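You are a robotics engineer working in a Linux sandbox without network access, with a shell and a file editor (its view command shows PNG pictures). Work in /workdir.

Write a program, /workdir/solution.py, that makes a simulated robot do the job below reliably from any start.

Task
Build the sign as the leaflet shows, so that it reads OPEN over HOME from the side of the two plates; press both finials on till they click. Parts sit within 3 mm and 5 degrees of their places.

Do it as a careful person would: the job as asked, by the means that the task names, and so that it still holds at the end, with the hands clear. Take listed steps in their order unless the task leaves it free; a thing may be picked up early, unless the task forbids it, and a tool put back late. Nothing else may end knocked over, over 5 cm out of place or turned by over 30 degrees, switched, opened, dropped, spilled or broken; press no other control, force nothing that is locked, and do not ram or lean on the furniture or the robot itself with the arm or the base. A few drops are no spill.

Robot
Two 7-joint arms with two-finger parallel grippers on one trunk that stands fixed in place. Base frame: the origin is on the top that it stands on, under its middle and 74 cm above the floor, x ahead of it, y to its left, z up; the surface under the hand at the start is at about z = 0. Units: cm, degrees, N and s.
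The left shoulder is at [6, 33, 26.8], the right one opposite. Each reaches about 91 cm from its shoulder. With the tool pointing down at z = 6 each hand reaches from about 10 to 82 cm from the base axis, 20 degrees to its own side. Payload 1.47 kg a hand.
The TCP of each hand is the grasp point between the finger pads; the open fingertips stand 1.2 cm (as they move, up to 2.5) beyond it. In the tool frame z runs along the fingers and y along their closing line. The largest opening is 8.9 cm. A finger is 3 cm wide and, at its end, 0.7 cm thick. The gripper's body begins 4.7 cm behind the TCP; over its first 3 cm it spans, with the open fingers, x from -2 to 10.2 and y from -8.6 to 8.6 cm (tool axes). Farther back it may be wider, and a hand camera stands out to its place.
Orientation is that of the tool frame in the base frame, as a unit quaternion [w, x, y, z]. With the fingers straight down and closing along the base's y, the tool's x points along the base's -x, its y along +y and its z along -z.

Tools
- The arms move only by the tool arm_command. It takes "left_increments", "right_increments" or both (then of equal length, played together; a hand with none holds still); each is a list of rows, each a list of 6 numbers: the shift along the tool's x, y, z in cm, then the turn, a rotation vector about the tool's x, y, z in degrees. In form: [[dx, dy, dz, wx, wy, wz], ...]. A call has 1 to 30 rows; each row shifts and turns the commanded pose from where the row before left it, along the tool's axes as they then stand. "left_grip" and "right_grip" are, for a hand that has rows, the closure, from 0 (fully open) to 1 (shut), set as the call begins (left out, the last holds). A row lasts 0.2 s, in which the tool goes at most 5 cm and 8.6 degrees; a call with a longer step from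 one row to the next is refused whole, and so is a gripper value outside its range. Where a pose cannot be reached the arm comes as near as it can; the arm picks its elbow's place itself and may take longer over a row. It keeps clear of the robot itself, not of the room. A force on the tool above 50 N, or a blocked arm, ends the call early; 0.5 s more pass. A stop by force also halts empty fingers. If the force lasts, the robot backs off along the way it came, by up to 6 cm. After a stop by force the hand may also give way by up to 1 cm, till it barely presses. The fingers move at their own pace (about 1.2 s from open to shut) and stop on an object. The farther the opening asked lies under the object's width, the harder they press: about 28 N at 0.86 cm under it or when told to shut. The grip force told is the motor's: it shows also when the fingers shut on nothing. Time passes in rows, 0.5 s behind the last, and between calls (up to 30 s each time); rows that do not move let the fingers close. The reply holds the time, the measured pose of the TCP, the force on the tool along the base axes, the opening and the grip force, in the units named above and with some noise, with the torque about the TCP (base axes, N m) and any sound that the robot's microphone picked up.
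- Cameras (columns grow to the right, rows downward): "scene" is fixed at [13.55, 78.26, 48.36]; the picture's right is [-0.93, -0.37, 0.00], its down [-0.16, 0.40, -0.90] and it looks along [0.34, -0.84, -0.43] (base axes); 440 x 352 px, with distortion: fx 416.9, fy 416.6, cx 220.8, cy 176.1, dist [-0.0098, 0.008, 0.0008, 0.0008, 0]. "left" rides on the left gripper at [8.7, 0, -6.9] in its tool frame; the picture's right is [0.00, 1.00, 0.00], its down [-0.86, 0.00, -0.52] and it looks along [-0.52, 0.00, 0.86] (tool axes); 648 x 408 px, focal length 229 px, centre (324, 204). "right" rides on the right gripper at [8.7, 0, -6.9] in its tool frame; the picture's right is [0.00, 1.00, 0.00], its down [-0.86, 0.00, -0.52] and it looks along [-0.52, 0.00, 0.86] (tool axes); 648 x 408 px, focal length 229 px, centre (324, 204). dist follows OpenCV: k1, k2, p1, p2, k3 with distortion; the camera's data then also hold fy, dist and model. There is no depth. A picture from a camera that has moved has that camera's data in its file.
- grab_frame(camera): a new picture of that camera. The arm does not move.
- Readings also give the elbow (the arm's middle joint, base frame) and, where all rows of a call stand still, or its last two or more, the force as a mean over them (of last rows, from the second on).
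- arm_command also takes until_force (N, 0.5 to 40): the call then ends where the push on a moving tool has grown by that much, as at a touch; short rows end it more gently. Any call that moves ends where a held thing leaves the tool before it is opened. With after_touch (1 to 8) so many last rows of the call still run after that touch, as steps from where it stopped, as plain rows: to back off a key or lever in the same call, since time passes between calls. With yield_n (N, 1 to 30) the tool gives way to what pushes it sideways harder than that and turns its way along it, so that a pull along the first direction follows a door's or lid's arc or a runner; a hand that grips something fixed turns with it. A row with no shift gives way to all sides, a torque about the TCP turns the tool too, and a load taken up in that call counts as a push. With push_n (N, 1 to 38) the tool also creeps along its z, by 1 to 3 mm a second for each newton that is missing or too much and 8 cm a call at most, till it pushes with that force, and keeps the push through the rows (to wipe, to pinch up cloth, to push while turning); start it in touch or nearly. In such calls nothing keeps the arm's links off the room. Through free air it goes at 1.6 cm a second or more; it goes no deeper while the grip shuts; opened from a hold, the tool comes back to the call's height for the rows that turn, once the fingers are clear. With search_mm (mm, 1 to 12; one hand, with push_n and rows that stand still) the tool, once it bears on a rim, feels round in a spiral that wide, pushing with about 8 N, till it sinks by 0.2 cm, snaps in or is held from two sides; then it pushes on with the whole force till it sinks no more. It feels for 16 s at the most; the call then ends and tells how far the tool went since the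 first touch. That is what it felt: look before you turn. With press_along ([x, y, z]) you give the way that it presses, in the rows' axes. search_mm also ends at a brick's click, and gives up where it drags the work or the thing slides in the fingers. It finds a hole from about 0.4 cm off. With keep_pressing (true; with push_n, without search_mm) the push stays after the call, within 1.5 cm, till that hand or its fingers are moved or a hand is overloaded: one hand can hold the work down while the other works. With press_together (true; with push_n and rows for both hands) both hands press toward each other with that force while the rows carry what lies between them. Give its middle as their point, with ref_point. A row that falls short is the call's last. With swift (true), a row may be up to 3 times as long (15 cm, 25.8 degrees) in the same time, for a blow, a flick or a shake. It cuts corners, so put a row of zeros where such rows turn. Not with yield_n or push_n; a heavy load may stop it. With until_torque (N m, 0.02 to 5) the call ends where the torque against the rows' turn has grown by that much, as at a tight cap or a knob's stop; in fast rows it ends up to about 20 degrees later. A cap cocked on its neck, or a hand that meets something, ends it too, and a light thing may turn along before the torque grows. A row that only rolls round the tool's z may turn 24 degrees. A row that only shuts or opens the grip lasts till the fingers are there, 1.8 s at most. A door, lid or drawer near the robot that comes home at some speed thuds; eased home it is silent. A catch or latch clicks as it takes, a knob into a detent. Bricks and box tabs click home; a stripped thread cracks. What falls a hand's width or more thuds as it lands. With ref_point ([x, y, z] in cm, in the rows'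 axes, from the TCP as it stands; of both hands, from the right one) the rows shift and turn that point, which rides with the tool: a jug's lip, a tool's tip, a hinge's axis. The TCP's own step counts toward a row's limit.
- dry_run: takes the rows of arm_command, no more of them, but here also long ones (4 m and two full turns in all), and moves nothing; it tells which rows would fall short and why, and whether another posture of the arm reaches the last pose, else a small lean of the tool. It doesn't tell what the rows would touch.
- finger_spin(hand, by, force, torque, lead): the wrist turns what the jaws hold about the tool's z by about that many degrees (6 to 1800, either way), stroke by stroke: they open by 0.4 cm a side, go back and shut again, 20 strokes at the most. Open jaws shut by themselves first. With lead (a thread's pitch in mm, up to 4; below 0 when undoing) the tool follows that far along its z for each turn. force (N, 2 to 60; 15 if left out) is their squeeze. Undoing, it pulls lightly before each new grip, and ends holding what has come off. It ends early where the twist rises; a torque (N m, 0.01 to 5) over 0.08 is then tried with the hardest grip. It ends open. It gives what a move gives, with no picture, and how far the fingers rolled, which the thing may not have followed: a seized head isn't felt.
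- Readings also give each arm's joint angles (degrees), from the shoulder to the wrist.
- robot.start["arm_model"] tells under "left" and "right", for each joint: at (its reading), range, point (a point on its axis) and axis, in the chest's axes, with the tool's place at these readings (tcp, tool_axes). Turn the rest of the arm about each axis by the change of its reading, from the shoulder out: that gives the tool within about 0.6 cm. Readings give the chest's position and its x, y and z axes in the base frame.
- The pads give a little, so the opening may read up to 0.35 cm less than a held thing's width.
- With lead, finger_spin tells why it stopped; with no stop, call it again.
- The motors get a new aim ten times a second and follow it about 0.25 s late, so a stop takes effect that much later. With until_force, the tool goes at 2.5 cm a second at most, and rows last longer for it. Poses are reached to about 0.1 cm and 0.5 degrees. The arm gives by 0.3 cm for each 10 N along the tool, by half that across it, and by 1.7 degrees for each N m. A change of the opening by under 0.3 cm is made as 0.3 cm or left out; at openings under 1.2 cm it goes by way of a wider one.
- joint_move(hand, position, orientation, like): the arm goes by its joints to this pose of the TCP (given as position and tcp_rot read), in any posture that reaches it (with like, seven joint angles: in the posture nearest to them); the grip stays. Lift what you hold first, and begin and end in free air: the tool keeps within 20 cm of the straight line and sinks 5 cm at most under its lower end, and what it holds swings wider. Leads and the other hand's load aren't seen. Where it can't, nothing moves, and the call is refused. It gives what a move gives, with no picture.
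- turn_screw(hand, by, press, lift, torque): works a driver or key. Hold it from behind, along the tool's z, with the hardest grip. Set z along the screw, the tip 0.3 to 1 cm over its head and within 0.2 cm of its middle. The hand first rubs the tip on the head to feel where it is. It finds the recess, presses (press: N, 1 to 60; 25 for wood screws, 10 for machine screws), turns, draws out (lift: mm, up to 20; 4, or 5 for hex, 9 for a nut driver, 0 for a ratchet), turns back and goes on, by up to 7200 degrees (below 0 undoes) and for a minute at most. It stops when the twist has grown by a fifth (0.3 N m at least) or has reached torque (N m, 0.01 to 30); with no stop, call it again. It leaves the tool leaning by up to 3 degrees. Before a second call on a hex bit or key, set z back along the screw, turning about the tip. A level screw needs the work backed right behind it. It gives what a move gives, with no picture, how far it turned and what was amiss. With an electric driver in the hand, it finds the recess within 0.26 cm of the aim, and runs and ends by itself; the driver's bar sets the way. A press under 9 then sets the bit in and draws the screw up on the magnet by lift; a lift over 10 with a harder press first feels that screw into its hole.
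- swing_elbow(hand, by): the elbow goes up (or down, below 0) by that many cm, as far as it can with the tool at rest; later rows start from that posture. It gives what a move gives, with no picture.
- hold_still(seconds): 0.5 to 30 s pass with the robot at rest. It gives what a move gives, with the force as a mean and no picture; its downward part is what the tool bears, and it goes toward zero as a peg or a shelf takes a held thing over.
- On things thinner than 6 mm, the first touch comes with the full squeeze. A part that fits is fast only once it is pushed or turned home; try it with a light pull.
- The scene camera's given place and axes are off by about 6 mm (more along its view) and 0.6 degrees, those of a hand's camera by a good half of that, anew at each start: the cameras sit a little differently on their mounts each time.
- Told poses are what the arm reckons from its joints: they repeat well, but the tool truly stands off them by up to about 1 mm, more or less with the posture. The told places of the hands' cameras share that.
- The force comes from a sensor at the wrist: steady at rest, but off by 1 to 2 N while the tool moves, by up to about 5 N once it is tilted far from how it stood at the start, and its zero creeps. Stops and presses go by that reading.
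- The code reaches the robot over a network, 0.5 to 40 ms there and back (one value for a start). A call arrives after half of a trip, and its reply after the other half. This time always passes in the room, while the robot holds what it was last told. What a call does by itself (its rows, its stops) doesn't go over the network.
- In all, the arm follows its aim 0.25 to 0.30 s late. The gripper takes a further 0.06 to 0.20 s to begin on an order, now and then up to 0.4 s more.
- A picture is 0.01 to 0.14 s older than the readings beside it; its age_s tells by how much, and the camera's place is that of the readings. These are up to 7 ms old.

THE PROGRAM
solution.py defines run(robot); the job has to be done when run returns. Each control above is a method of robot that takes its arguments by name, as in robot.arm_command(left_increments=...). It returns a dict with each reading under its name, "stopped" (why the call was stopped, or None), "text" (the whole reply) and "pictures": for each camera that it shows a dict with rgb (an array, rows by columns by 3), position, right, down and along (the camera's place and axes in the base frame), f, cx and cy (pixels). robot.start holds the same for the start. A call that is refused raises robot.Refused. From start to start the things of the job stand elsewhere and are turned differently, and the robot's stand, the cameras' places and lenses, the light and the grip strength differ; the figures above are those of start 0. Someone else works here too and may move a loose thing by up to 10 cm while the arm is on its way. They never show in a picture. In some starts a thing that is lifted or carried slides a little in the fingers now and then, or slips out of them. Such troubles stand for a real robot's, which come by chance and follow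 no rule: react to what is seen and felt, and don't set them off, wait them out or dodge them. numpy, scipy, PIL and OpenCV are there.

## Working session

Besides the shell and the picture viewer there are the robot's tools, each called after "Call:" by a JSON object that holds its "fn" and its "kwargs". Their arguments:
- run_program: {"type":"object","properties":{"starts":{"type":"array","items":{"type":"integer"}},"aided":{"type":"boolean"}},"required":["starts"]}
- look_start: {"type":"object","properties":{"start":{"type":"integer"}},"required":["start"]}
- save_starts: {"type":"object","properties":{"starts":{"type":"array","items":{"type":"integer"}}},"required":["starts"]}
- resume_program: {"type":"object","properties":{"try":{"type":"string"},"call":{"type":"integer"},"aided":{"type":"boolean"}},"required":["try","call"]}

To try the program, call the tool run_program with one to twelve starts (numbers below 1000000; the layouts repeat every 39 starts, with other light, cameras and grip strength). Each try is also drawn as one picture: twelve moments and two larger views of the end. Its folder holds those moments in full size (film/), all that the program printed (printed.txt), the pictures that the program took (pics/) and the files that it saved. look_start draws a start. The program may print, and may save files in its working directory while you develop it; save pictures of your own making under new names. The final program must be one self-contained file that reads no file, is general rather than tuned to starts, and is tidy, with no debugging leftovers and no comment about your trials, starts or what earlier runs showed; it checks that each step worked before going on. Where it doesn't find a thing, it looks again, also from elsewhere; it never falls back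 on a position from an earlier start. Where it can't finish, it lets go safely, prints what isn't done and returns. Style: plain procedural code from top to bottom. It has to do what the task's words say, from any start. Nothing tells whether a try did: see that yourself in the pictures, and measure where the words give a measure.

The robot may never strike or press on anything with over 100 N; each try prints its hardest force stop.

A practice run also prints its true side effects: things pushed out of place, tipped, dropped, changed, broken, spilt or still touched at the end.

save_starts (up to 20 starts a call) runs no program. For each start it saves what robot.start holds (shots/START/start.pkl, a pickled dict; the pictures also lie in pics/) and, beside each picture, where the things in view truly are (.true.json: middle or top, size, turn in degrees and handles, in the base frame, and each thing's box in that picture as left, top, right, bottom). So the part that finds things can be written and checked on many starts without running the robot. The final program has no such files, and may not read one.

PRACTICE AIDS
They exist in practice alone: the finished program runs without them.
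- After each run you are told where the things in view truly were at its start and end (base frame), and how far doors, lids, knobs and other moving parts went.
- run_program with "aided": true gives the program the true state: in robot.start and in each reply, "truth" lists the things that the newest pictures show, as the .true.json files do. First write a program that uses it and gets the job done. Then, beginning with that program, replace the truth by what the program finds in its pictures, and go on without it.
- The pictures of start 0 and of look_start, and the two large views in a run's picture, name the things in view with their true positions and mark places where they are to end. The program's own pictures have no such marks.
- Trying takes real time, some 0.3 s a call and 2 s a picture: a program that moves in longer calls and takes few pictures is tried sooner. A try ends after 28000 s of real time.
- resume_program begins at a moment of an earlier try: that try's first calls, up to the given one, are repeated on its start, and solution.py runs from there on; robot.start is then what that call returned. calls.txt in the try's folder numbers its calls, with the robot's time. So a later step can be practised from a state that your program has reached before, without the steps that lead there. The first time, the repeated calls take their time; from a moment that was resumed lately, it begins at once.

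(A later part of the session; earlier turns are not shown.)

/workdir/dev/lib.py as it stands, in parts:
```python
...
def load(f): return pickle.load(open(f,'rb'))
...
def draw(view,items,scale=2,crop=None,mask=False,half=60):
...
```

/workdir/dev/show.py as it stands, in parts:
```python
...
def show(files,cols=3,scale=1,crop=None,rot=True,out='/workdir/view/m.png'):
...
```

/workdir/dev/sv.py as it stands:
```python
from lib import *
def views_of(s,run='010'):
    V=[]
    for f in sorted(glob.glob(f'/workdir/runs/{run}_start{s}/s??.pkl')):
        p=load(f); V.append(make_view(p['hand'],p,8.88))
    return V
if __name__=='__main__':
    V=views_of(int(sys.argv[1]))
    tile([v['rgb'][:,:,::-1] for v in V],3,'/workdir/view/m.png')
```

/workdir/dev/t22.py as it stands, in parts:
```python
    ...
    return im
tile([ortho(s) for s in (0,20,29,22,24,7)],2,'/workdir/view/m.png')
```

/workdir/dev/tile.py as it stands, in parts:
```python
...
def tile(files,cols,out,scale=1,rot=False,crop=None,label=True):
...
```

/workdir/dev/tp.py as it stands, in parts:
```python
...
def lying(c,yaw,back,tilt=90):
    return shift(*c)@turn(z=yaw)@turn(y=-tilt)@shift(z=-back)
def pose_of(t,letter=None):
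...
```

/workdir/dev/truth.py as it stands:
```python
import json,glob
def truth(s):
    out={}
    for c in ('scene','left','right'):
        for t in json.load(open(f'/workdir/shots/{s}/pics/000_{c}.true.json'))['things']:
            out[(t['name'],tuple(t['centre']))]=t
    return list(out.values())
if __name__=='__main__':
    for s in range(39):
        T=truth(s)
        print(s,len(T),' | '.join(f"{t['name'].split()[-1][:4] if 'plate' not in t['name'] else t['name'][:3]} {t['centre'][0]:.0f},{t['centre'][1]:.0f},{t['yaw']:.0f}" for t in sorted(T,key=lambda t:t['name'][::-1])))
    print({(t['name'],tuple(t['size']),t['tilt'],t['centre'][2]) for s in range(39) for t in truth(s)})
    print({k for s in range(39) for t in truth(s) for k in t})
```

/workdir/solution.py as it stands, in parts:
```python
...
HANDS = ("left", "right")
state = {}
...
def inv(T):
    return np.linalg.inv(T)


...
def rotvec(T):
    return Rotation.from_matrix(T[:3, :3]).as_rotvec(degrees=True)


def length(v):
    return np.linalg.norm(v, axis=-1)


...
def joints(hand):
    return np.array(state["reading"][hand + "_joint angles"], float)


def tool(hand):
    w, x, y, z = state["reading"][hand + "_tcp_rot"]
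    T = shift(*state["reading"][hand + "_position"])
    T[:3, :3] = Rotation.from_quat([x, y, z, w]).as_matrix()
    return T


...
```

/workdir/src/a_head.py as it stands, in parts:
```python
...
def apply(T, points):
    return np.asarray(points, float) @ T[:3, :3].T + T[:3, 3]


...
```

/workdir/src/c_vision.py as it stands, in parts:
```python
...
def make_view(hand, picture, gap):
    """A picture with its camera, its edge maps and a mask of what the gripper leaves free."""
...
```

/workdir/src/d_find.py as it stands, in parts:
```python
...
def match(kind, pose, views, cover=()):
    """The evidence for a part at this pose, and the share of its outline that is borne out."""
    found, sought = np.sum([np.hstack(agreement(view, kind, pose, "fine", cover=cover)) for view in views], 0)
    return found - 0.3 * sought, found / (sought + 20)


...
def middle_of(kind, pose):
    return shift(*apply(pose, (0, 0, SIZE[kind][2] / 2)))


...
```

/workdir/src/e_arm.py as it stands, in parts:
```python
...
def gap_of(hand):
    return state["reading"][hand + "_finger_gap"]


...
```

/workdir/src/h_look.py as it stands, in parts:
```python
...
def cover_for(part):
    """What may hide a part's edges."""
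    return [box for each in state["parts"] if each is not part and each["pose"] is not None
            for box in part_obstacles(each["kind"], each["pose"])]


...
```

```bash
cd /workdir/dev; sed -i 's/@turn(y=-tilt)@shift(z=-back)/@turn(y=-tilt)@shift(z=-back)@turn(z=180)/' tp.py; export OMP_NUM_THREADS=1 OPENBLAS_NUM_THREADS=1; python3 t20.py 0 1 2 10 12 13 14 > /tmp/a.txt 2>&1 & python3 t20.py 17 20 21 22 27 28 34  > /tmp/b.txt 2>&1; wait; cat /tmp/a.txt /tmp/b.txt
cat > hooks.py <<'E'


# ================================================================ DEV HOOKS
import pickle, time, os, traceback
np.set_printoptions(legacy="1.25", precision=2, suppress=True, linewidth=220)
_log = open("log.txt", "w")
_n = [0]
def L(*a):
    print(_n[0], f"t{state['reading']['clock']:.0f} c{time.process_time():.0f}", *a, file=_log, flush=True)
def _f(T): return f"{T[:3,3]}{rotvec(T).round(1)}"
class _R:
    def __init__(s, r): s._r = r; s.start = r.start; s.Refused = r.Refused
    def __getattr__(s, k):
        f = getattr(s._r, k)
        def g(**a):
            try: r = f(**a)
            except s.Refused as e:
                _n[0] += 1; L("REFUSED", k, e); raise
            _n[0] += 1
            if "truth" in r: state["truth"] = r["truth"]
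            if k != "grab_frame":
                h = a.get("hand") or ("left" if "left_increments" in a else "right")
                extra = [x for x in r["text"].split("\n") if any(w in x.lower() for w in ("sound", "click", "thud", "felt", "search", "slid", "heard"))]
                keys = {x: y for x, y in r.items() if x not in s.start and x not in ("pictures", "text", "truth", "stopped")}
                if r["stopped"] or extra or keys or "until_force" in a or "push_n" in a:
                    L("   ", k, h[0], {x: y for x, y in a.items() if "incr" not in x and x not in ("position", "orientation", "like", "hand")}, "stop:", r["stopped"], r[h + "_position"], "F", r[h + "_contact_force"], "gap", r[h + "_finger_gap"], extra, keys)
                open("texts.txt", "a").write(f"#{_n[0]} {k}\n{r['text']}\n")
            return r
        return g
def _wrap(name, show):
    f = globals()[name]
    def g(*a, **k):
        r = f(*a, **k)
        try:
            m = show(r, *a, **k)
            if m is not None: L(name, m)
        except Exception: L(name, "LOGERR", traceback.format_exc()[-300:])
        return r
    globals()[name] = g
def _snap(name):
    pickle.dump({k: v for k, v in state.items() if k not in ("robot", "truth")} | {"reading": {k: v for k, v in state["reading"].items() if k not in ("pictures", "truth")}}, open(name, "wb"))
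os.makedirs("snap", exist_ok=True)
def _near(p):
    T = state.get("truth")
    if not T: return ""
    t = min(T, key=lambda t: length(np.array(t["centre"]) - p))
    return f"truth {t['name'][-8:]} d{np.array(t['centre']) - p} yaw {t['yaw']} tilt {t['tilt']}"
_wrap("look", lambda r, hand: _snap(f"snap/look{_n[0]:04d}.pkl"))
_wrap("find_plinth", lambda r: (r, state["parts"][0]["pose"] is not None and _f(state["parts"][0]["pose"])))
_wrap("calibrate", lambda r, v, p: " ".join(_f(state["camera_error"][h]) for h in HANDS))
_wrap("locate", lambda r, parts, views, rests: f"{len(views)}v " + " ".join(p["kind"] + (" MISSING" if p["pose"] is None else f"{p['pose'][:3,3].round(1)}{p['dbg'][0]:.2f}/{p['dbg'][1]:.0f}") for p in parts))
_wrap("plan_carry", lambda r, part, goals, rise: part["kind"] + (" none" if r is None else f" {r['hand']} cost {r['cost']:.1f} grip {_f(r['grip'])} out {r['out']}"))
_wrap("stopovers", lambda r, *a: len(r))
_wrap("travel", lambda r, hand, q, but=None: None if r else f"FAILED {hand} {joints(hand)} -> {q}")
_wrap("still_there", lambda r, part, view: f"{r} {part['kind']} {match(part['kind'], part['pose'], [view], cover_for(part))[1]:.2f} {_f(part['pose'])} " + _near(middle_of(part["kind"], part["pose"])[:3, 3]))
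_wrap("see_held", lambda r, hand, view: f"{match(state['held'][hand][0], view['tool'] @ r, [view])[1]:.2f} vs prior {(r[:3,3] - state['held'][hand][1][:3,3])}{rotvec(r @ inv(state['held'][hand][1]))} at {_f(r)} " + _near(middle_of(state['held'][hand][0], view['tool'] @ r)[:3, 3]))
_wrap("see_base", lambda r, base, view, cover: "NONE" if r is None else f"{match(base['kind'], r, [view], cover + [b for b in cover_for(base)])[1]:.2f} moved {_f(inv(base['pose']) @ r)}")
_wrap("aim", lambda r, hand, step, seat: None if r is None else f"miss {tool(hand)[:3,3] - r[:3,3]} {rotvec(tool(hand) @ inv(r))}")
_wrap("above_seat", lambda r, hand, goal: f"{tool(hand)[:3,3] - goal[:3,3]}")
for _name in ("take", "put_down", "insert"): _wrap(_name, lambda r, part, *a: f"{part['kind']} {r}")
_wrap("find_again", lambda r, part, near, fallen: f"{part['kind']} {r} near {near} fallen {fallen}")
_build = build
_step = [0]
def build(step):
    _step[0] += 1
    if _step[0] < FIRST: return True
    if _step[0] > LAST: return False
    _snap(f"snap/step{_step[0]:02d}.pkl"); L("=== STEP", _step[0], step["kind"])
    return _build(step)
_run = run
FIRST, LAST, RESUME = 1, 99, None
def run(robot):
    global find_plinth, look_all_over
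    if RESUME:
        keep = find_plinth, look_all_over
        def find_plinth():
            global find_plinth, look_all_over
            old = pickle.loads(RESUME); _n[0] = RESUME_CALL
            state.update({k: v for k, v in old.items() if k != "reading"})
            def look_all_over(*a):
                global look_all_over
                look_all_over = keep[1]; return True
            return True
    try: _run(_R(robot))
    except Exception: print(traceback.format_exc()[-900:])
    L("END"); _snap("snap/end.pkl")
E
cat > /workdir/mk.sh <<'E'
#!/bin/bash
# usage: mk.sh [last step] [run dir, first step] ; extra overrides in dev/extra.py
cd /workdir; cat src/*.py > solution.py; [ -s dev/extra.py ] && cat dev/extra.py >> solution.py; cat dev/hooks.py >> solution.py
echo "LAST = ${1:-99}" >> solution.py
if [ -n "$2" ]; then
 c=$(grep "=== STEP $3 " runs/$2/log.txt | head -1 | cut -d' ' -f1)
 python3 -c "print('FIRST, RESUME_CALL, RESUME =',$3,',',$c,',',repr(open('runs/$2/snap/step%02d.pkl'%$3,'rb').read()))" >> solution.py; echo "resume call $c"
fi
python3 -m py_compile solution.py
E
chmod +x /workdir/mk.sh; /workdir/mk.sh 7
```

```text
0 43 [38. -3.] fi!(8,2)[l1>r6 12s]
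1 47 [ 39. -16.] po!(0,23)[r0>r4 9s] fi!(0,10)[r4>r8 10s]
2 35 [40.  6.] fil14[l2>r6 9s]
10 34 [ 39. -11.] fir12[r3>l6 6s] fi!(0,4)[r8>r6 7s]
12 41 [37. -3.] po!(0,0)[NO 24] fil11[l1>r6 9s]
13 48 [ 39. -13.] por12[r0>r3 7s] po!(14,47)[r0>l5 6s] fil13[l1>r6 7s]
14 32 [ 38. -16.] po!(7,46)[r0>r4 8s] fi!(0,0)[NO 24]
19 39 [ 37. -25.] po!(0,45)[NO 24]
17 41 [38. -5.] fi!(2,2)[r2>l6 10s]
20 32 [ 40. -33.] fi!(0,0)[NO 24]
21 42 [ 39. -43.] po!(0,57)[r0>r3 9s] fir13[r3>r7 8s]
22 36 [ 30. -41.] por12[r0>r4 7s] Er11[l8>r0 6s]
27 45 [39. -2.] po!(31,46)[l0>l4 9s] por13[r0>l4 11s]
28 36 [ 37. -36.] po!(0,37)[r0>r3 9s]
34 29 [40. -4.] po!(28,48)[l0>r4 9s]
```

Call:
{"fn": "run_program", "kwargs": {"starts": [4,8], "aided": true}}

```text
start 4: the program ran to its end; ended at 350 s after 205 calls; force stops 0; side effects: none; picture: runs/011_start4/film.png
truly, at the start (base frame, cm): sign plinth middle [39.1, -2.0, 1.5], turned -89.0 degrees; letter rail middle [13.3, -7.6, 1.1], turned 93.0 degrees; block letter middle [50.4, -7.4, 3.4], turned 175.0 degrees; block letter middle [30.8, 34.1, 3.4], turned 42.0 degrees; block letter middle [22.8, 5.1, 3.4], turned -48.0 degrees; block letter middle [14.5, 15.0, 3.4], turned -113.0 degrees; block letter middle [51.0, 8.8, 3.4], turned -91.0 degrees; block letter middle [31.6, 20.2, 3.4], turned 41.0 degrees; block letter middle [20.6, 35.7, 3.4], turned -139.0 degrees; block letter middle [27.5, -11.2, 3.4], turned -16.0 degrees; sign post middle [39.3, -32.8, 0.9], turned 92.0 degrees; sign post middle [50.1, -34.1, 0.9], turned 104.0 degrees; day plate middle [34.0, -34.8, 1.8], turned 86.0 degrees; time plate middle [26.5, -28.7, 1.8], turned 64.0 degrees; ball finial middle [49.3, -14.7, 1.3], turned 122.0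 degrees; ball finial middle [62.4, -37.6, 1.3], turned 122.0 degrees
truly, at the end (base frame, cm): sign plinth middle [39.1, -2.0, 1.5], turned -89.0 degrees; letter rail middle [40.8, -1.9, 11.9], turned -89.0 degrees; block letter middle [40.6, 7.3, 4.8], turned -89.0 degrees; block letter middle [30.8, 34.1, 3.4], turned 42.0 degrees; block letter middle [40.7, -5.0, 4.8], turned -89.0 degrees; block letter middle [40.8, -11.2, 4.8], turned -89.0 degrees; block letter middle [40.7, 1.6, 5.4], turned -89.0 degrees; block letter middle [31.6, 20.2, 3.4], turned 41.0 degrees; block letter middle [20.6, 35.7, 3.4], turned -139.0 degrees; block letter middle [27.5, -11.2, 3.4], turned -16.0 degrees; sign post middle [40.5, 13.1, 7.9], turned 0.0 degrees; sign post middle [40.8, -16.9, 7.9], turned -179.0 degrees; day plate middle [34.0, -34.8, 1.8], turned 86.0 degrees; time plate middle [26.5, -28.7, 1.8], turned 64.0 degrees; ball finial middle [49.0, -14.8, 1.3], turned -168.0 degrees; ball finial middle [62.4, -37.6, 1.3], turned 122.0 degrees
not done: finial

start 8: the program ran to its end; ended at 124 s after 44 calls; force stops 0; side effects: none; picture: runs/011_start8/film.png
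truly, at the start (base frame, cm): sign plinth middle [43.8, 0.2, 1.5], turned -100.0 degrees; letter rail middle [23.7, -1.2, 1.1], turned -91.0 degrees; block letter middle [19.6, 35.1, 3.4], turned -74.0 degrees; block letter middle [19.7, 47.9, 3.4], turned -127.0 degrees; block letter middle [34.2, 24.2, 3.4], turned 130.0 degrees; block letter middle [7.8, 23.9, 3.4], turned -74.0 degrees; block letter middle [24.2, 28.3, 3.4], turned -12.0 degrees; block letter middle [35.9, 38.5, 3.4], turned -116.0 degrees; block letter middle [45.9, 29.5, 3.4], turned 8.0 degrees; block letter middle [45.9, 38.0, 3.4], turned -62.0 degrees; sign post middle [41.8, -28.3, 0.9], turned 97.0 degrees; sign post middle [50.9, -28.1, 0.9], turned 85.0 degrees; day plate middle [30.2, -29.9, 1.8], turned -96.0 degrees; time plate middle [10.7, -16.7, 1.8], turned 170.0 degrees; ball finial middle [65.0, -33.0, 1.3], turned -126.0 degrees; ball finial middle [24.4, -21.8, 1.3], turned -128.0 degrees
truly, at the end (base frame, cm): sign plinth middle [43.8, 0.2, 1.5], turned -100.0 degrees; letter rail middle [23.7, -1.2, 1.1], turned -91.0 degrees; block letter middle [19.6, 35.1, 3.4], turned -74.0 degrees; block letter middle [19.7, 47.9, 3.4], turned -127.0 degrees; block letter middle [34.2, 24.2, 3.4], turned 130.0 degrees; block letter middle [7.8, 23.9, 3.4], turned -74.0 degrees; block letter middle [24.2, 28.3, 3.4], turned -12.0 degrees; block letter middle [35.9, 38.5, 3.4], turned -116.0 degrees; block letter middle [45.9, 29.5, 3.4], turned 8.0 degrees; block letter middle [45.9, 38.0, 3.4], turned -62.0 degrees; sign post middle [41.8, -28.3, 0.9], turned 97.0 degrees; sign post middle [50.9, -28.1, 0.9], turned 85.0 degrees; day plate middle [30.2, -29.9, 1.8], turned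 -96.0 degrees; time plate middle [10.7, -16.7, 1.8], turned 170.0 degrees; ball finial middle [65.0, -33.0, 1.3], turned -126.0 degrees; ball finial middle [24.4, -21.8, 1.3], turned -128.0 degrees
not done: H
```

```bash
cd /workdir; cut -c1-260 runs/011_start4/log.txt | head -75; echo; cut -c1-330 runs/011_start8/log.txt
```

```text
0 t0 c4 find_plinth (True, '[38.95 -2.01 -0.  ][ -0.   -0.  -89.4]')
26 t40 c10 calibrate [ 0.12  0.29 -0.21][ 0.2 -0.3  0.5] [-0.04  0.01 -0.3 ][-0.2  0.   0.1]
26 t40 c12 locate 12v rail[13.2 -7.7  0. ]0.92/3272
26 t40 c13 locate 12v day[ 33.9 -34.8   0. ]0.83/1760
26 t40 c15 locate 12v time[ 26.3 -28.7   0. ]0.73/1488
26 t40 c17 locate 12v post[ 48.4 -27.8   0.9]0.77/319 post[ 38.9 -26.3   0.9]0.77/1661
26 t40 c19 locate 12v finial[ 48.3 -13.2   1.2]0.70/258 finial[ 61.3 -36.1   1.2]0.72/159
26 t40 c42 locate 12v H[50.3 -7.4  0. ]0.60/177 O[51.   8.7  0. ]0.62/163 M[22.7  5.1  0. ]0.61/169 E[20.5 35.6 -0. ]0.54/153 O[30.8 34.1  0. ]0.54/227 P[31.4 20.1  0. ]0.66/250 E[14.4 14.9  0. ]0.54/97 N[ 27.3 -11.2  -0. ]0.62/195
26 t40 c42 === STEP 1 H
26 t40 c43 plan_carry H left cost 0.4 grip [ 0.   -0.    6.19][-180.   -0.    0.] out [0. 0. 8.]
28 t73 c43     arm_command l {'left_grip': 0.6887640449438203} stop: None [24.38, 54.84, 39.81] F [-0.3, 0.0, 0.0] gap 2.71 [] {'left_mean force': [-0.23, -0.02, -0.02], 'right_mean force': [0.13, -0.11, 0.23], "left joints allow a turn about the tool's z of":
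32 t82 c44 still_there True H 0.71 [50.36 -7.44  0.  ][-0.  -0.  -4.7] truth k letter d[ 0.04  0.04 -0.05] yaw 175.0 tilt 0
33 t82 c44     arm_command l {} stop: None [50.38, -7.38, 9.7] F [-0.1, 0.0, 0.0] gap 2.71 [] {"left joints allow a turn about the tool's z of": [240.0, -170.0]}
34 t83 c44 still_there True H 0.61 [50.33 -7.43  0.  ][-0.   0.  -4.1] truth k letter d[ 0.07  0.03 -0.05] yaw 175.0 tilt 0
35 t83 c44     arm_command l {'until_force': 6} stop: None [50.38, -7.33, 6.2] F [0.0, 0.1, 0.1] gap 2.71 [] {"left joints allow a turn about the tool's z of": [240.0, -170.0]}
36 t86 c44     arm_command l {'left_grip': 1.0} stop: None [50.39, -7.33, 6.22] F [0.0, -0.1, 0.1] gap 1.39 [] {'left_mean force': [-0.04, -0.04, 0.1], 'right_mean force': [0.08, -0.03, 0.24], "left joints allow a turn about the tool's z of": [240.0, -170.0]}
37 t87 c44     arm_command l {} stop: None [50.39, -7.32, 14.07] F [-0.3, -0.1, -0.4] gap 1.39 [] {"left joints allow a turn about the tool's z of": [240.0, -160.0]}
38 t89 c44 see_held 0.73 vs prior [-0.07  0.02 -0.  ][-0.08 -0.64  0.05] at [-0.07  0.02  6.23][179.9   0.1   1. ] truth k letter d[ 0.06  0.1  -0.03] yaw 176.0 tilt 1
38 t89 c44 take H True
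40 t92 c44 see_held 0.73 vs prior [-0.06  0.01  0.  ][-0.07 -0.55  0.03] at [-0.06  0.01  6.23][179.9   0.    0.9] truth k letter d[0.08 0.17 0.01] yaw -89.0 tilt 0
40 t92 c44 see_base 0.94 moved [0.08 0.04 0.04][ 0.  -0.1 -0.1]
40 t92 c44 aim miss [-0.08  0.08  3.92] [-0.42  0.11  0.12]
41 t92 c44     arm_command l {} stop: None [40.56, 7.31, 10.44] F [-0.1, -0.1, -0.2] gap 1.39 [] {"left joints allow a turn about the tool's z of": [300.0, -40.0]}
42 t94 c44 see_held 0.78 vs prior [-0.05  0.02 -0.01][-0.11 -0.56  0.03] at [-0.05  0.02  6.23][179.9   0.1   0.9] truth k letter d[0.04 0.16 0.02] yaw -89.0 tilt 1
42 t94 c44 see_base 0.94 moved [-0.   -0.01  0.03][ 0.  -0.1 -0. ]
42 t94 c44 aim miss [ 0.04 -0.02  2.62] [-0.28 -0.42  0.12]
43 t94 c44     arm_command l {} stop: None [40.51, 7.27, 9.67] F [-0.3, -0.1, -0.3] gap 1.39 [] {"left joints allow a turn about the tool's z of": [300.0, -50.0]}
44 t95 c44 see_held 0.78 vs prior [-0.04  0.01 -0.01][-0.05 -0.54  0.02] at [-0.04  0.01  6.22][179.9   0.    0.9] truth k letter d[ 0.02  0.15 -0.01] yaw -89.0 tilt 1
44 t95 c44 see_base 0.94 moved [-0.01  0.02  0.04][ 0.  -0.1  0. ]
44 t95 c44 aim miss [-0.02 -0.05  1.84] [0.21 0.3  0.12]
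45 t95 c44     arm_command l {} stop: None [40.5, 7.37, 9.3] F [-0.4, 0.0, -0.5] gap 1.39 [] {"left joints allow a turn about the tool's z of": [300.0, -50.0]}
46 t96 c44     arm_command l {'until_force': 5} stop: stopped in row 10 (left hand): the force on the tool changed by as much as was asked; the commanded pose now lies on the row's line, as far along as the tool got [40.56, 7.24, 7.61] F [-0.2, 0.0, 0.4] gap 1
46 t99 c44 above_seat [ 0.03 -0.08 -0.22]
46 t99 c44 above_seat [ 0.03 -0.08 -0.22]
47 t99 c44     arm_command l {'left_grip': 0.7786516853932585} stop: None [40.56, 7.24, 7.61] F [-0.2, 0.0, 0.0] gap 1.91 [] {'left_mean force': [-0.22, 0.01, 0.07], 'right_mean force': [0.0, -0.14, 0.22], "left joints allow a turn about the tool's z of": [310
48 t100 c45     arm_command l {} stop: None [40.48, 7.24, 14.61] F [-0.2, 0.0, -0.3] gap 1.91 [] {"left joints allow a turn about the tool's z of": [300.0, -40.0]}
49 t102 c45 insert H True
49 t102 c45 === STEP 2 O
49 t102 c45 plan_carry O left cost 0.0 grip [ 0.   -0.    6.19][  -0. -180.   -0.] out [0. 0. 8.]
49 t102 c47 plan_carry O left cost 0.7 grip [0.18 0.   6.51][178.5  -0.  -23.5] out [0. 0. 8.]
50 t102 c47     arm_command l {'left_grip': 0.6887640449438203} stop: None [40.49, 7.24, 14.58] F [-0.3, 0.0, -0.3] gap 2.71 [] {'left_mean force': [-0.29, -0.03, -0.24], 'right_mean force': [0.07, -0.14, 0.24], "left joints allow a turn about the tool's z of"
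52 t106 c47 still_there True O 0.79 [50.95  8.62  0.  ][ -0.   0. -92.] truth k letter d[ 0.05  0.18 -0.05] yaw -91.0 tilt 0
53 t106 c47     arm_command l {} stop: None [50.94, 8.63, 9.83] F [-0.3, 0.0, -0.1] gap 2.71 [] {"left joints allow a turn about the tool's z of": [330.0, -60.0]}
54 t108 c47 still_there True O 0.73 [50.98  8.62  0.  ][ -0.    0.  -91.4] truth k letter d[ 0.02  0.18 -0.05] yaw -91.0 tilt 0
55 t108 c47     arm_command l {'until_force': 6} stop: None [51.05, 8.67, 6.11] F [0.0, -0.3, 0.1] gap 2.71 [] {"left joints allow a turn about the tool's z of": [330.0, -100.0]}
56 t110 c47     arm_command l {'left_grip': 1.0} stop: None [50.94, 8.63, 6.1] F [-0.1, 0.0, -0.1] gap 1.39 [] {'left_mean force': [-0.1, -0.05, -0.03], 'right_mean force': [0.06, -0.12, 0.23], "left joints allow a turn about the tool's z of": [330.0, -100.0]}
57 t111 c47     arm_command l {} stop: None [51.0, 8.68, 14.1] F [-0.2, -0.3, -0.5] gap 1.39 [] {"left joints allow a turn about the tool's z of": [300.0, -60.0]}
58 t113 c47 see_held 0.39 vs prior [-0.03  0.02  0.02][-0.05  0.17  0.06] at [-0.03  0.02  6.13][   0.1 -179.8    0.1] truth k letter d[-0.02  0.22  0.05] yaw -91.0 tilt 0
58 t113 c47 take O True
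61 t116 c47 see_held 0.66 vs prior [-0.    0.01  0.  ][0.03 0.14 0.05] at [-0.    0.01  6.11][   0.1 -179.9   -0. ] truth k letter d[0.05 0.19 0.02] yaw -89.0 tilt 0
61 t116 c47 see_base 0.94 moved [-0.01 -0.    0.  ][ 0.  -0.1 -0. ]
61 t116 c47 aim miss [-0.01 -0.09  3.84] [ 0.39  0.03 -0.06]
62 t116 c47     arm_command l {} stop: None [40.57, 1.19, 10.44] F [-0.2, 0.0, -0.2] gap 1.39 [] {"left joints allow a turn about the tool's z of": [350.0, -40.0]}
63 t117 c48 see_held 0.63 vs prior [-0.12  0.01 -0.01][ 0.04 -0.43  0.06] at [-0.12  0.01  6.1 ][ -0.1 179.6   0.1] truth k letter d[0.06 0.27 0.02] yaw -90.0 tilt 1
63 t117 c48 see_base 0.94 moved [ 0.01 -0.01 -0.01][-0.  -0.1 -0. ]
63 t117 c48 aim miss [-0.02 -0.02  2.74] [-0.76 -0.05 -0.06]
64 t117 c48     arm_command l {} stop: None [40.54, 1.19, 9.5] F [-0.3, 0.0, -0.1] gap 1.39 [] {"left joints allow a turn about the tool's z of": [350.0, -40.0]}
65 t118 c48 see_held 0.69 vs prior [0. 0. 0.][0. 0. 0.] at [1.6  0.01 6.17][   0.  -149.1    0. ] truth k letter d[0.04 0.32 0.61] yaw -89.0 tilt 0
65 t118 c48 see_base 0.94 moved [0.02 0.04 0.01][-0.  -0.1  0. ]
65 t118 c48 aim miss [-0.02 -1.73  1.78] [31.23  0.31 -0.05]
66 t118 c48     arm_command l {} stop: None [40.6, 2.89, 9.2] F [-0.3, -0.1, -0.8] gap 1.39 [] {"left joints allow a turn about the tool's z of": [250.0, -100.0]}
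67 t120 c48     arm_command l {'until_force': 5} stop: stopped in row 10 (left hand): the force on the tool changed by as much as was asked; the commanded pose now lies on the row's line, as far along as the tool got [40.62, 2.88, 7.71] F [0.0, 0.0, -0.3] gap 
67 t122 c48 above_seat [ 0.06 -0.04 -0.01]
67 t122 c48 above_seat [ 0.06 -0.04 -0.01]
68 t122 c48     arm_command l {'left_grip': 0.7786516853932585} stop: None [40.62, 2.88, 7.71] F [-0.1, -0.2, -0.9] gap 1.95 [] {'left_mean force': [-0.06, -0.17, -0.78], 'right_mean force': [0.07, -0.29, 0.22], "left joints allow a turn about the tool's z of"
69 t124 c48     arm_command l {} stop: None [40.58, 3.85, 14.59] F [0.1, -0.2, -0.8] gap 1.95 [] {"left joints allow a turn about the tool's z of": [260.0, -90.0]}
70 t126 c48 insert O True
70 t126 c48 === STEP 3 M
70 t126 c49 plan_carry M left cost 0.0 grip [ 0.   -0.    6.19][-180.   -0.    0.] out [0. 0. 8.]
71 t126 c49     arm_command l {'left_grip': 0.6887640449438203} stop: None [40.58, 3.86, 14.7] F [0.1, -0.3, -0.9] gap 2.77 [] {'left_mean force': [0.13, -0.28, -0.85], 'right_mean force': [0.07, -0.26, 0.25], "left joints allow a turn about the tool's z of": 
73 t130 c49 still_there True M 0.72 [22.69  5.07  0.  ][ -0.    0.  -47.9] truth k letter d[ 0.11  0.03 -0.05] yaw -48.0 tilt 0
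74 t130 c49     arm_command l {} stop: None [22.76, 5.17, 9.77] F [-0.1, 0.0, -0.1] gap 2.77 [] {"left joints allow a turn about the tool's z of": [230.0, -210.0]}
75 t131 c49 still_there True M 0.67 [22.71  5.07  0.  ][  0.    0.  -47.8] truth k letter d[ 0.09  0.03 -0.05] yaw -48.0 tilt 0
76 t131 c49     arm_command l {'until_force': 6} stop: None [22.72, 5.12, 6.19] F [0.0, 0.0, 0.3] gap 2.77 [] {"left joints allow a turn about the tool's z of": [190.0, -170.0]}
77 t134 c49     arm_command l {'left_grip': 1.0} stop: None [22.7, 5.14, 6.16] F [-0.1, 0.1, 0.2] gap 1.39 [] {'left_mean force': [-0.14, 0.08, 0.13], 'right_mean force': [-0.02, -0.25, 0.24], "left joints allow a turn about the tool's z of": [190.0, -170.0]}

0 t0 c4 find_plinth (True, '[43.88  0.26 -0.  ][  0.    0.  -99.8]')
26 t38 c10 calibrate [-0.14 -0.02 -0.57][-0.4 -0.  -0. ] [ 0.   -0.44  0.21][-0.2  0.3  0.3]
26 t38 c12 locate 12v rail[23.7 -1.2  0. ]0.91/3362
26 t38 c14 locate 12v day[ 30.2 -30.   -0. ]0.85/1858
26 t38 c15 locate 12v time[ 10.7 -16.8  -0. ]0.77/1426
26 t38 c17 locate 12v post[ 41.  -21.9   0.9]0.78/1780 post[ 51.5 -21.7   0.9]0.83/397
26 t38 c19 locate 12v finial[ 23.3 -23.3   1.2]0.69/1408 finial[ 64.1 -34.4   1.2]0.54/1162
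26 t38 c52 locate 12v H[19.6 35.2 -0. ]0.45/91 O[24.1 28.3 -0. ]0.58/215 M[34.2 24.2 -0. ]0.59/201 E[46.  29.6  0. ]0.65/58 O[19.9 48.  -0. ]0.42/1108 P[36.  38.6  0. ]0.62/218 E[ 7.8 23.9 -0. ]0.43/115 N[46. 38. -0.]0.53/31
34 t81 c59 travel FAILED left [ 12.8  -1.9   3.1 130.6 -16.2  58.7 -56.9] -> [143.7  -19.08   0.   158.31 -13.21  84.36 -12.19]
34 t81 c82 locate 15v E[ 7.8 23.9 -0. ]0.41/1174 O[19.8 48.   0. ]0.43/1171 E[46.  29.6 -0. ]0.68/148 N[46. 38.  0.]0.55/197
34 t81 c82 === STEP 1 H
34 t81 c84 plan_carry H right cost 0.8 grip [-0.18  0.    6.51][ -0. 165.  -0.] out [0. 0. 8.]
36 t112 c84     arm_command r {'right_grip': 0.6887640449438203} stop: None [24.42, -54.89, 39.83] F [0.0, 0.1, -0.2] gap 2.76 [] {'left_mean force': [-0.1, -0.06, -0.38], 'right_mean force': [-0.03, 0.09, -0.07], "right joints allow a turn about the tool's z of": [200.0, -320.0]}
38 t117 c84 REFUSED joint_move it found no way there; nothing moved
38 t117 c84 travel FAILED right [  9.5   2.1   4.1  99.9   4.8  71.7 101. ] -> [ 77.46  39.04  -0.81  79.47   9.99  48.6  146.28]
38 t117 c84 take H False
38 t117 c85 plan_carry H right cost 0.4 grip [-0.18  0.    6.51][ -0. 165.  -0.] out [0. 0. 8.]
39 t117 c85 REFUSED joint_move it found no way there; nothing moved
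39 t117 c85 travel FAILED right [  9.5   2.1   4.1  99.9   4.8  71.7 101. ] -> [ 77.46  39.04  -0.81  79.47   9.99  48.6  146.28]
39 t117 c85 take H False
39 t117 c86 plan_carry H right cost 0.4 grip [-0.18  0.    6.51][ -0. 165.  -0.] out [0. 0. 8.]
40 t117 c86 REFUSED joint_move it found no way there; nothing moved
40 t117 c86 travel FAILED right [  9.5   2.1   4.1  99.9   4.8  71.7 101. ] -> [ 77.46  39.04  -0.81  79.47   9.99  48.6  146.28]
40 t117 c86 take H False
40 t117 c87 plan_carry H right cost 0.4 grip [-0.18  0.    6.51][ -0. 165.  -0.] out [0. 0. 8.]
41 t117 c87 REFUSED joint_move it found no way there; nothing moved
41 t117 c87 travel FAILED right [  9.5   2.1   4.1  99.9   4.8  71.7 101. ] -> [ 77.46  39.04  -0.81  79.47   9.99  48.6  146.28]
41 t117 c87 take H False
41 t117 c88 plan_carry H right cost 0.4 grip [-0.18  0.    6.51][ -0. 165.  -0.] out [0. 0. 8.]
42 t117 c88 REFUSED joint_move it found no way there; nothing moved
42 t117 c88 travel FAILED right [  9.5   2.1   4.1  99.9   4.8  71.7 101. ] -> [ 77.46  39.04  -0.81  79.47   9.99  48.6  146.28]
42 t117 c88 take H False
42 t117 c89 plan_carry H right cost 0.4 grip [-0.18  0.    6.51][ -0. 165.  -0.] out [0. 0. 8.]
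43 t117 c89 REFUSED joint_move it found no way there; nothing moved
43 t117 c89 travel FAILED right [  9.5   2.1   4.1  99.9   4.8  71.7 101. ] -> [ 77.46  39.04  -0.81  79.47   9.99  48.6  146.28]
43 t117 c89 take H False
44 t124 c89 END
```

View /workdir/runs/011_start4/film.png

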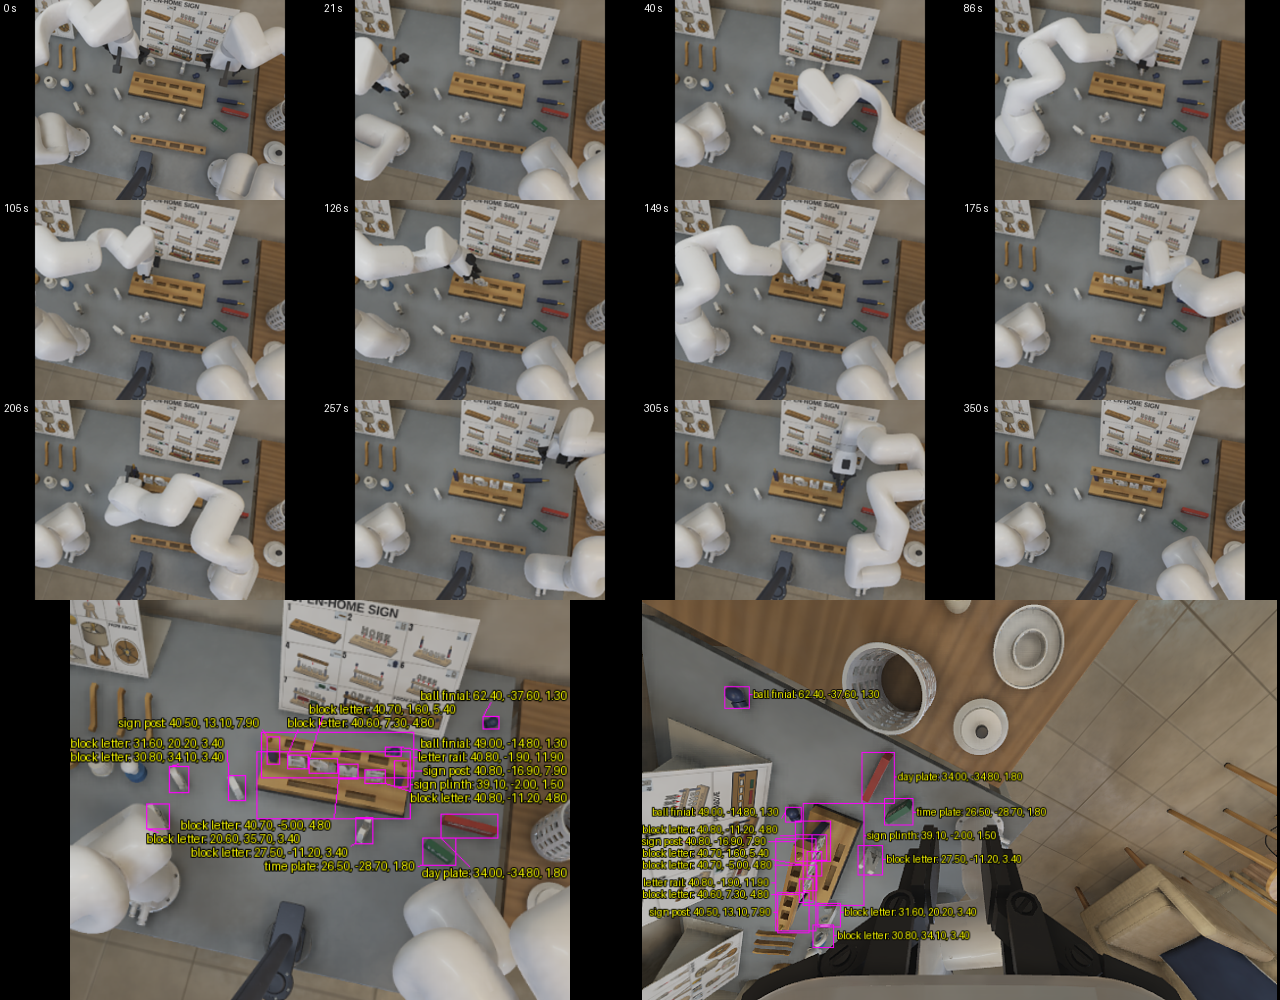

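```bash
cd /workdir; python3 - <<'E'
s=open('dev/hooks.py').read()
s=s.replace('''and x not in ("pictures", "text", "truth", "stopped")}''','''and x not in ("pictures", "text", "truth", "stopped") and "mean force" not in x and "joints allow" not in x}''')
s=s.replace('"stop:", r["stopped"],','"stop:", r["stopped"] and r["stopped"][11:90],')
open('dev/hooks.py','w').write(s)
E
sed -n '76,$p' runs/011_start4/log.txt | grep -v "arm_command . {}\|_grip'" | sed "s/; the commanded.*tool got//; s/{\"\(left\|right\) joints.*//; s/the force on the tool changed by as much as was asked//; s/ t[0-9]* c[0-9]* / /; s/truth.* d\[/d[/" | grep -v "see_base\|plan_carry\|insert\|take\|until_force': 6"| cut -c1-170
```

```text
79 see_held 0.68 vs prior [-0.05 -0.01  0.03][ 0.03 -0.56 -0.01] at [-0.05 -0.01  6.18][-180.     0.    -0.9] d[ 0.11  0.04 -0.02] yaw -48.0 tilt 0
82 see_held 0.78 vs prior [-0.04 -0.    0.02][ 0.03 -0.58 -0.  ] at [-0.04 -0.    6.17][-180.     0.    -0.9] d[ 0.06  0.01 -0.02] yaw -89.0 tilt 1
82 aim miss [ 0.   -0.13  3.89] [ 0.31 -0.11  0.14]
84 see_held 0.76 vs prior [-0.04 -0.    0.03][ 0.02 -0.56  0.  ] at [-0.04 -0.    6.17][-180.    -0.    -0.9] d[ 0.11 -0.02  0.03] yaw -89.0 tilt 0
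84 aim miss [-0.04  0.11  2.62] [ 0.35 -0.01  0.16]
86 see_held 0.75 vs prior [-0.03 -0.    0.02][ 0.04 -0.6   0.  ] at [-0.03 -0.    6.17][-180.    -0.    -0.9] d[ 0.08  0.06 -0.04] yaw -90.0 tilt 1
86 aim miss [-0.   -0.03  1.82] [-0.18 -0.13 -0.45]
88     arm_command l {'until_force': 5} stop: stopped in row 4 (left hand): "}
88 above_seat [0.02 0.03 1.36]
89     arm_command l {'push_n': 8, 'search_mm': 3, 'press_along': [-0.012688753459500709, -0.007143550150382634, 0.9998939769930073]} stop: stopped in row 2 (left hand): 
89 above_seat [-0.01  0.05 -0.17]
92 === STEP 4 E
98 still_there True E 0.68 [14.4  14.96  0.  ][  -0.     0.  -113.3] d[ 0.1   0.04 -0.05] yaw -113.0 tilt 0
100 still_there True E 0.53 [14.39 14.86  0.  ][  -0.     0.  -113.6] d[ 0.11  0.14 -0.05] yaw -113.0 tilt 0
104 see_held 0.73 vs prior [ 0.04  0.01 -0.02][-0.02 -0.56  0.05] at [0.04 0.01 6.13][ -0.1 179.4  -0. ] d[0.07 0.06 0.03] yaw -114.0 tilt 0
107 see_held 0.73 vs prior [ 0.03  0.01 -0.02][-0.05 -0.5   0.04] at [0.03 0.01 6.13][ -0.1 179.5  -0.1] d[ 0.12  0.01 -0.03] yaw -90.0 tilt 0
107 aim miss [-0.06  0.08  3.9 ] [-0.32 -0.07 -0.01]
109 see_held 0.73 vs prior [ 0.12  0.   -0.04][0.   0.42 0.01] at [0.12 0.   6.11][   0.  -179.6   -0. ] d[ 0.14 -0.03 -0.01] yaw -89.0 tilt 0
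109 aim miss [ 0.   -0.06  2.78] [ 0.63 -0.    0.01]
111 see_held 0.64 vs prior [ 0.04  0.01 -0.02][-0.01 -0.45  0.03] at [0.04 0.01 6.13][ -0.  179.6  -0. ] d[ 0.06 -0.01 -0.03] yaw -89.0 tilt 0
111 aim miss [-0.    0.06  1.8 ] [-0.4  -0.02 -0.03]
113     arm_command r {'until_force': 5} stop: stopped in row 10 (right hand): "}
113 above_seat [ 0.05 -0.04 -0.18]
113 above_seat [ 0.05 -0.04 -0.18]
116 === STEP 5 post
119 still_there True post 0.78 [ 38.92 -26.29   0.9 ][ 67.6  70.4 -67.6] d[ 0.12 -0.01 -0.  ] yaw 92.0 tilt 90
121 still_there True post 0.76 [ 38.93 -26.32   0.9 ][ 67.6  70.3 -67.6] d[ 0.12  0.02 -0.  ] yaw 92.0 tilt 90
125 see_held 0.67 vs prior [ 0.08  0.01 -0.03][-0.07  0.27 -0.12] at [-4.32  0.01  5.2 ][156.   -0.1  89.6] d[ 0.11  0.06 -0.05] yaw -40.0 tilt 90
130 see_held 0.70 vs prior [ 0.1   0.01 -0.06][-0.07  0.22 -0.12] at [-4.31  0.01  5.16][156.   -0.1  89.6] d[ 0.13  0.03 -0.03] yaw 1.0 tilt 0
130 aim miss [-0.11  0.06  4.11] [-0.07 -0.37  0.22]
132 see_held 0.71 vs prior [ 0.09  0.01 -0.06][-0.08  0.26 -0.13] at [-4.31  0.01  5.17][156.   -0.1  89.6] d[ 0.19 -0.05 -0.05] yaw 1.0 tilt 0
132 aim miss [0.08 0.08 2.87] [-0.27  0.24  0.03]
134 see_held 0.73 vs prior [ 0.03  0.01 -0.13][-0.09 -0.33 -0.14] at [-4.37  0.01  5.1 ][155.5  -0.1  90.4] d[ 0.19  0.01 -0.01] yaw 1.0 tilt 1
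134 aim miss [-0.1   0.03  1.94] [ 0.23  0.44 -0.  ]
136     arm_command r {'until_force': 5} stop: stopped in row 3 (right hand): "}
136 above_seat [-0.06  0.04  1.53]
137     arm_command r {'push_n': 8, 'search_mm': 3, 'press_along': [-0.8704686516146444, 0.0021588558064225966, 0.49221912386435196]} stop: None [38.13, 12.95, 7.71] F [-
137 above_seat [-0.07  0.05 -0.01]
140 === STEP 6 post
146 still_there True post 0.84 [ 48.53 -27.82   0.9 ][ 58.8  75.4 -58.8] d[-0.01  0.03 -0.  ] yaw 104.0 tilt 90
148 still_there False post 0.10 [ 48.53 -27.82   0.9 ][ 58.8  75.4 -58.8] d[-0.71  5.83 -0.  ] yaw 1.0 tilt 90
158 locate 4v post[ 47.2 -18.    0.9]0.76/488
158 find_again post True near [ 48.53 -27.82   0.9 ] fallen False
161 still_there True post 0.80 [ 47.25 -18.13   0.9 ][ 59.4  75.  -59.4] d[ 0.06  0.06 -0.  ] yaw 103.0 tilt 90
163 still_there True post 0.81 [ 47.29 -18.12   0.9 ][ 59.8  74.9 -59.8] d[ 0.07  0.06 -0.  ] yaw 103.0 tilt 90
167 see_held 0.66 vs prior [-0.04 -0.    0.06][-0.01 -0.2   0.03] at [ 3.16 -0.    6.3 ][   0.  -135.2    0. ] d[0.09 0.1  0.03] yaw -107.0 tilt 90
170 see_held 0.70 vs prior [-0.04  0.    0.06][ 0.   -0.14  0.  ] at [3.16 0.   6.3 ][   0.  -135.1   -0. ] d[ 0.12 -0.07 -0.06] yaw -180.0 tilt 0
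170 aim miss [-0.24 -0.1   4.02] [-0.15 -0.1   0.03]
172 see_held 0.72 vs prior [-0.05  0.    0.06][-0.   -0.11  0.01] at [3.15 0.   6.3 ][   0.  -135.1    0. ] d[ 0.1  -0.07 -0.03] yaw -180.0 tilt 1
172 aim miss [-0.05  0.08  2.82] [0.37 0.02 0.17]
174 see_held 0.63 vs prior [-0.06  0.    0.07][-0.01 -0.16  0.01] at [3.14 0.   6.31][   0.  -135.2    0. ] d[ 0.12 -0.03 -0.07] yaw -180.0 tilt 0
174 aim miss [-0.08 -0.07  1.86] [-0.31  0.33  0.02]
176     arm_command r {'until_force': 5} stop: stopped in row 3 (right hand): "}
176 above_seat [-0.05 -0.03  1.38]
177     arm_command r {'push_n': 8, 'search_mm': 3, 'press_along': [0.7043017413999146, -0.003261377852206826, 0.7098932458303524]} stop: None [42.99, -16.81, 8.05] F [-4
177 above_seat [-0.03  0.1  -0.15]
180 === STEP 7 rail
185 still_there True rail 0.95 [13.28 -7.69  0.  ][-0.   0.  92.5] d[ 0.02  0.09 -0.  ] yaw 93.0 tilt 0
187 still_there True rail 0.94 [13.28 -7.67  0.  ][-0.  -0.  92.5] d[ 0.02  0.07 -0.  ] yaw 93.0 tilt 0
191 see_held 0.93 vs prior [0.   0.01 0.03][ 0.01 -0.56  0.25] at [0.   0.01 2.78][ -0.4 179.4   0. ] d[0.03 0.07 0.02] yaw 93.0 tilt 0
194 see_held 0.92 vs prior [0.   0.   0.03][ 0.01 -0.58  0.24] at [0.   0.   2.78][ -0.4 179.4   0. ] d[ 0.02  0.06 -0.03] yaw -90.0 tilt 0
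194 aim miss [0.1  0.19 6.03] [-0.58  0.01 -0.18]
196 see_held 0.90 vs prior [0.01 0.01 0.03][ 0.01 -0.58  0.24] at [0.01 0.01 2.78][ -0.4 179.4   0. ] d[ 0.01  0.08 -0.03] yaw -90.0 tilt 0
196 aim miss [-0.1  -0.04  4.91] [-0.17  0.09 -0.26]
198 see_held 0.92 vs prior [0.01 0.01 0.03][ 0.01 -0.57  0.23] at [0.01 0.01 2.78][ -0.4 179.4   0. ] d[0.05 0.07 0.01] yaw -89.0 tilt 0
198 aim miss [-0.03 -0.03  3.95] [-0.17  0.09  0.15]
200     arm_command l {'until_force': 5} stop: None [40.74, -1.99, 13.57] F [-0.6, 0.0, 3.1] gap 3.4 [] 
200 above_seat [ 0.12  0.02 -0.15]
200 above_seat [ 0.12  0.02 -0.15]
205 END
```

```bash
cd /workdir/dev; cat > rp.py <<'E'
from tp import *
def replay(run,n):
    """state and view at look n of a run"""
    d=f'/workdir/runs/{run}'; state.update(load(f'{d}/snap/look{n:04d}.pkl'))
    f=glob.glob(f'{d}/pics/{n:03d}_*.json')[0]; hand=f.split('_')[-1][:-5]; p=json.load(open(f)); p['rgb']=cv2.imread(f[:-4]+'png')[:,:,::-1].copy()
    return make_view(hand,p,gap_of(hand))
def looks(run): return sorted(int(f[-8:-4]) for f in glob.glob(f'/workdir/runs/{run}/snap/look*.pkl'))
E
cat > t24.py <<'E'
from rp import *
ims=[]
for n in (58,63,65):
    v=replay('011_start4',n); k,e=state['held']['left']; T=v['tool']@e
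    ims+=[draw(v,[],4,apply(T,(0,0,3.5)),half=65),draw(v,[(k,T)],4,apply(T,(0,0,3.5)),half=65)]; print(match(k,T,[v]))
tile(ims[::2]+ims[1::2],3,'/workdir/view/m.png')
E
python3 t24.py; grep -A12 "^#89 " ../runs/011_start4/texts.txt | cut -c1-700 | head -8;  grep -A3 "^#137 " ../runs/011_start4/texts.txt | cut -c1-500
```

```text
#89 arm_command
clock: 148.0
left_position: [40.67, -5.0, 7.56]
left_tcp_rot: [0.002, 0.71, -0.704, 0.006]
left_contact_force: [-0.2, 0.2, 1.0]
left_mean force: [-0.53, 1.18, 4.32]
left_moment: [0.0, 0.0, 0.01]
left_finger_gap: 1.39
#137 arm_command
clock: 229.5
left_position: [24.36, 54.84, 39.83]
left_tcp_rot: [0.002, 0.997, 0.077, -0.002]Traceback (most recent call last):
  File "/workdir/dev/t24.py", line 4, in <module>
    v=replay('011_start4',n); k,e=state['held']['left']; T=v['tool']@e
  File "/workdir/dev/rp.py", line 5, in replay
    f=glob.glob(f'{d}/pics/{n:03d}_*.json')[0]; hand=f.split('_')[-1][:-5]; p=json.load(open(f)); p['rgb']=cv2.imread(f[:-4]+'png')[:,:,::-1].copy()
      ~~~~~~~~~~~~~~~~~~~~~~~~~~~~~~~~~~~~~^^^
IndexError: list index out of range
```

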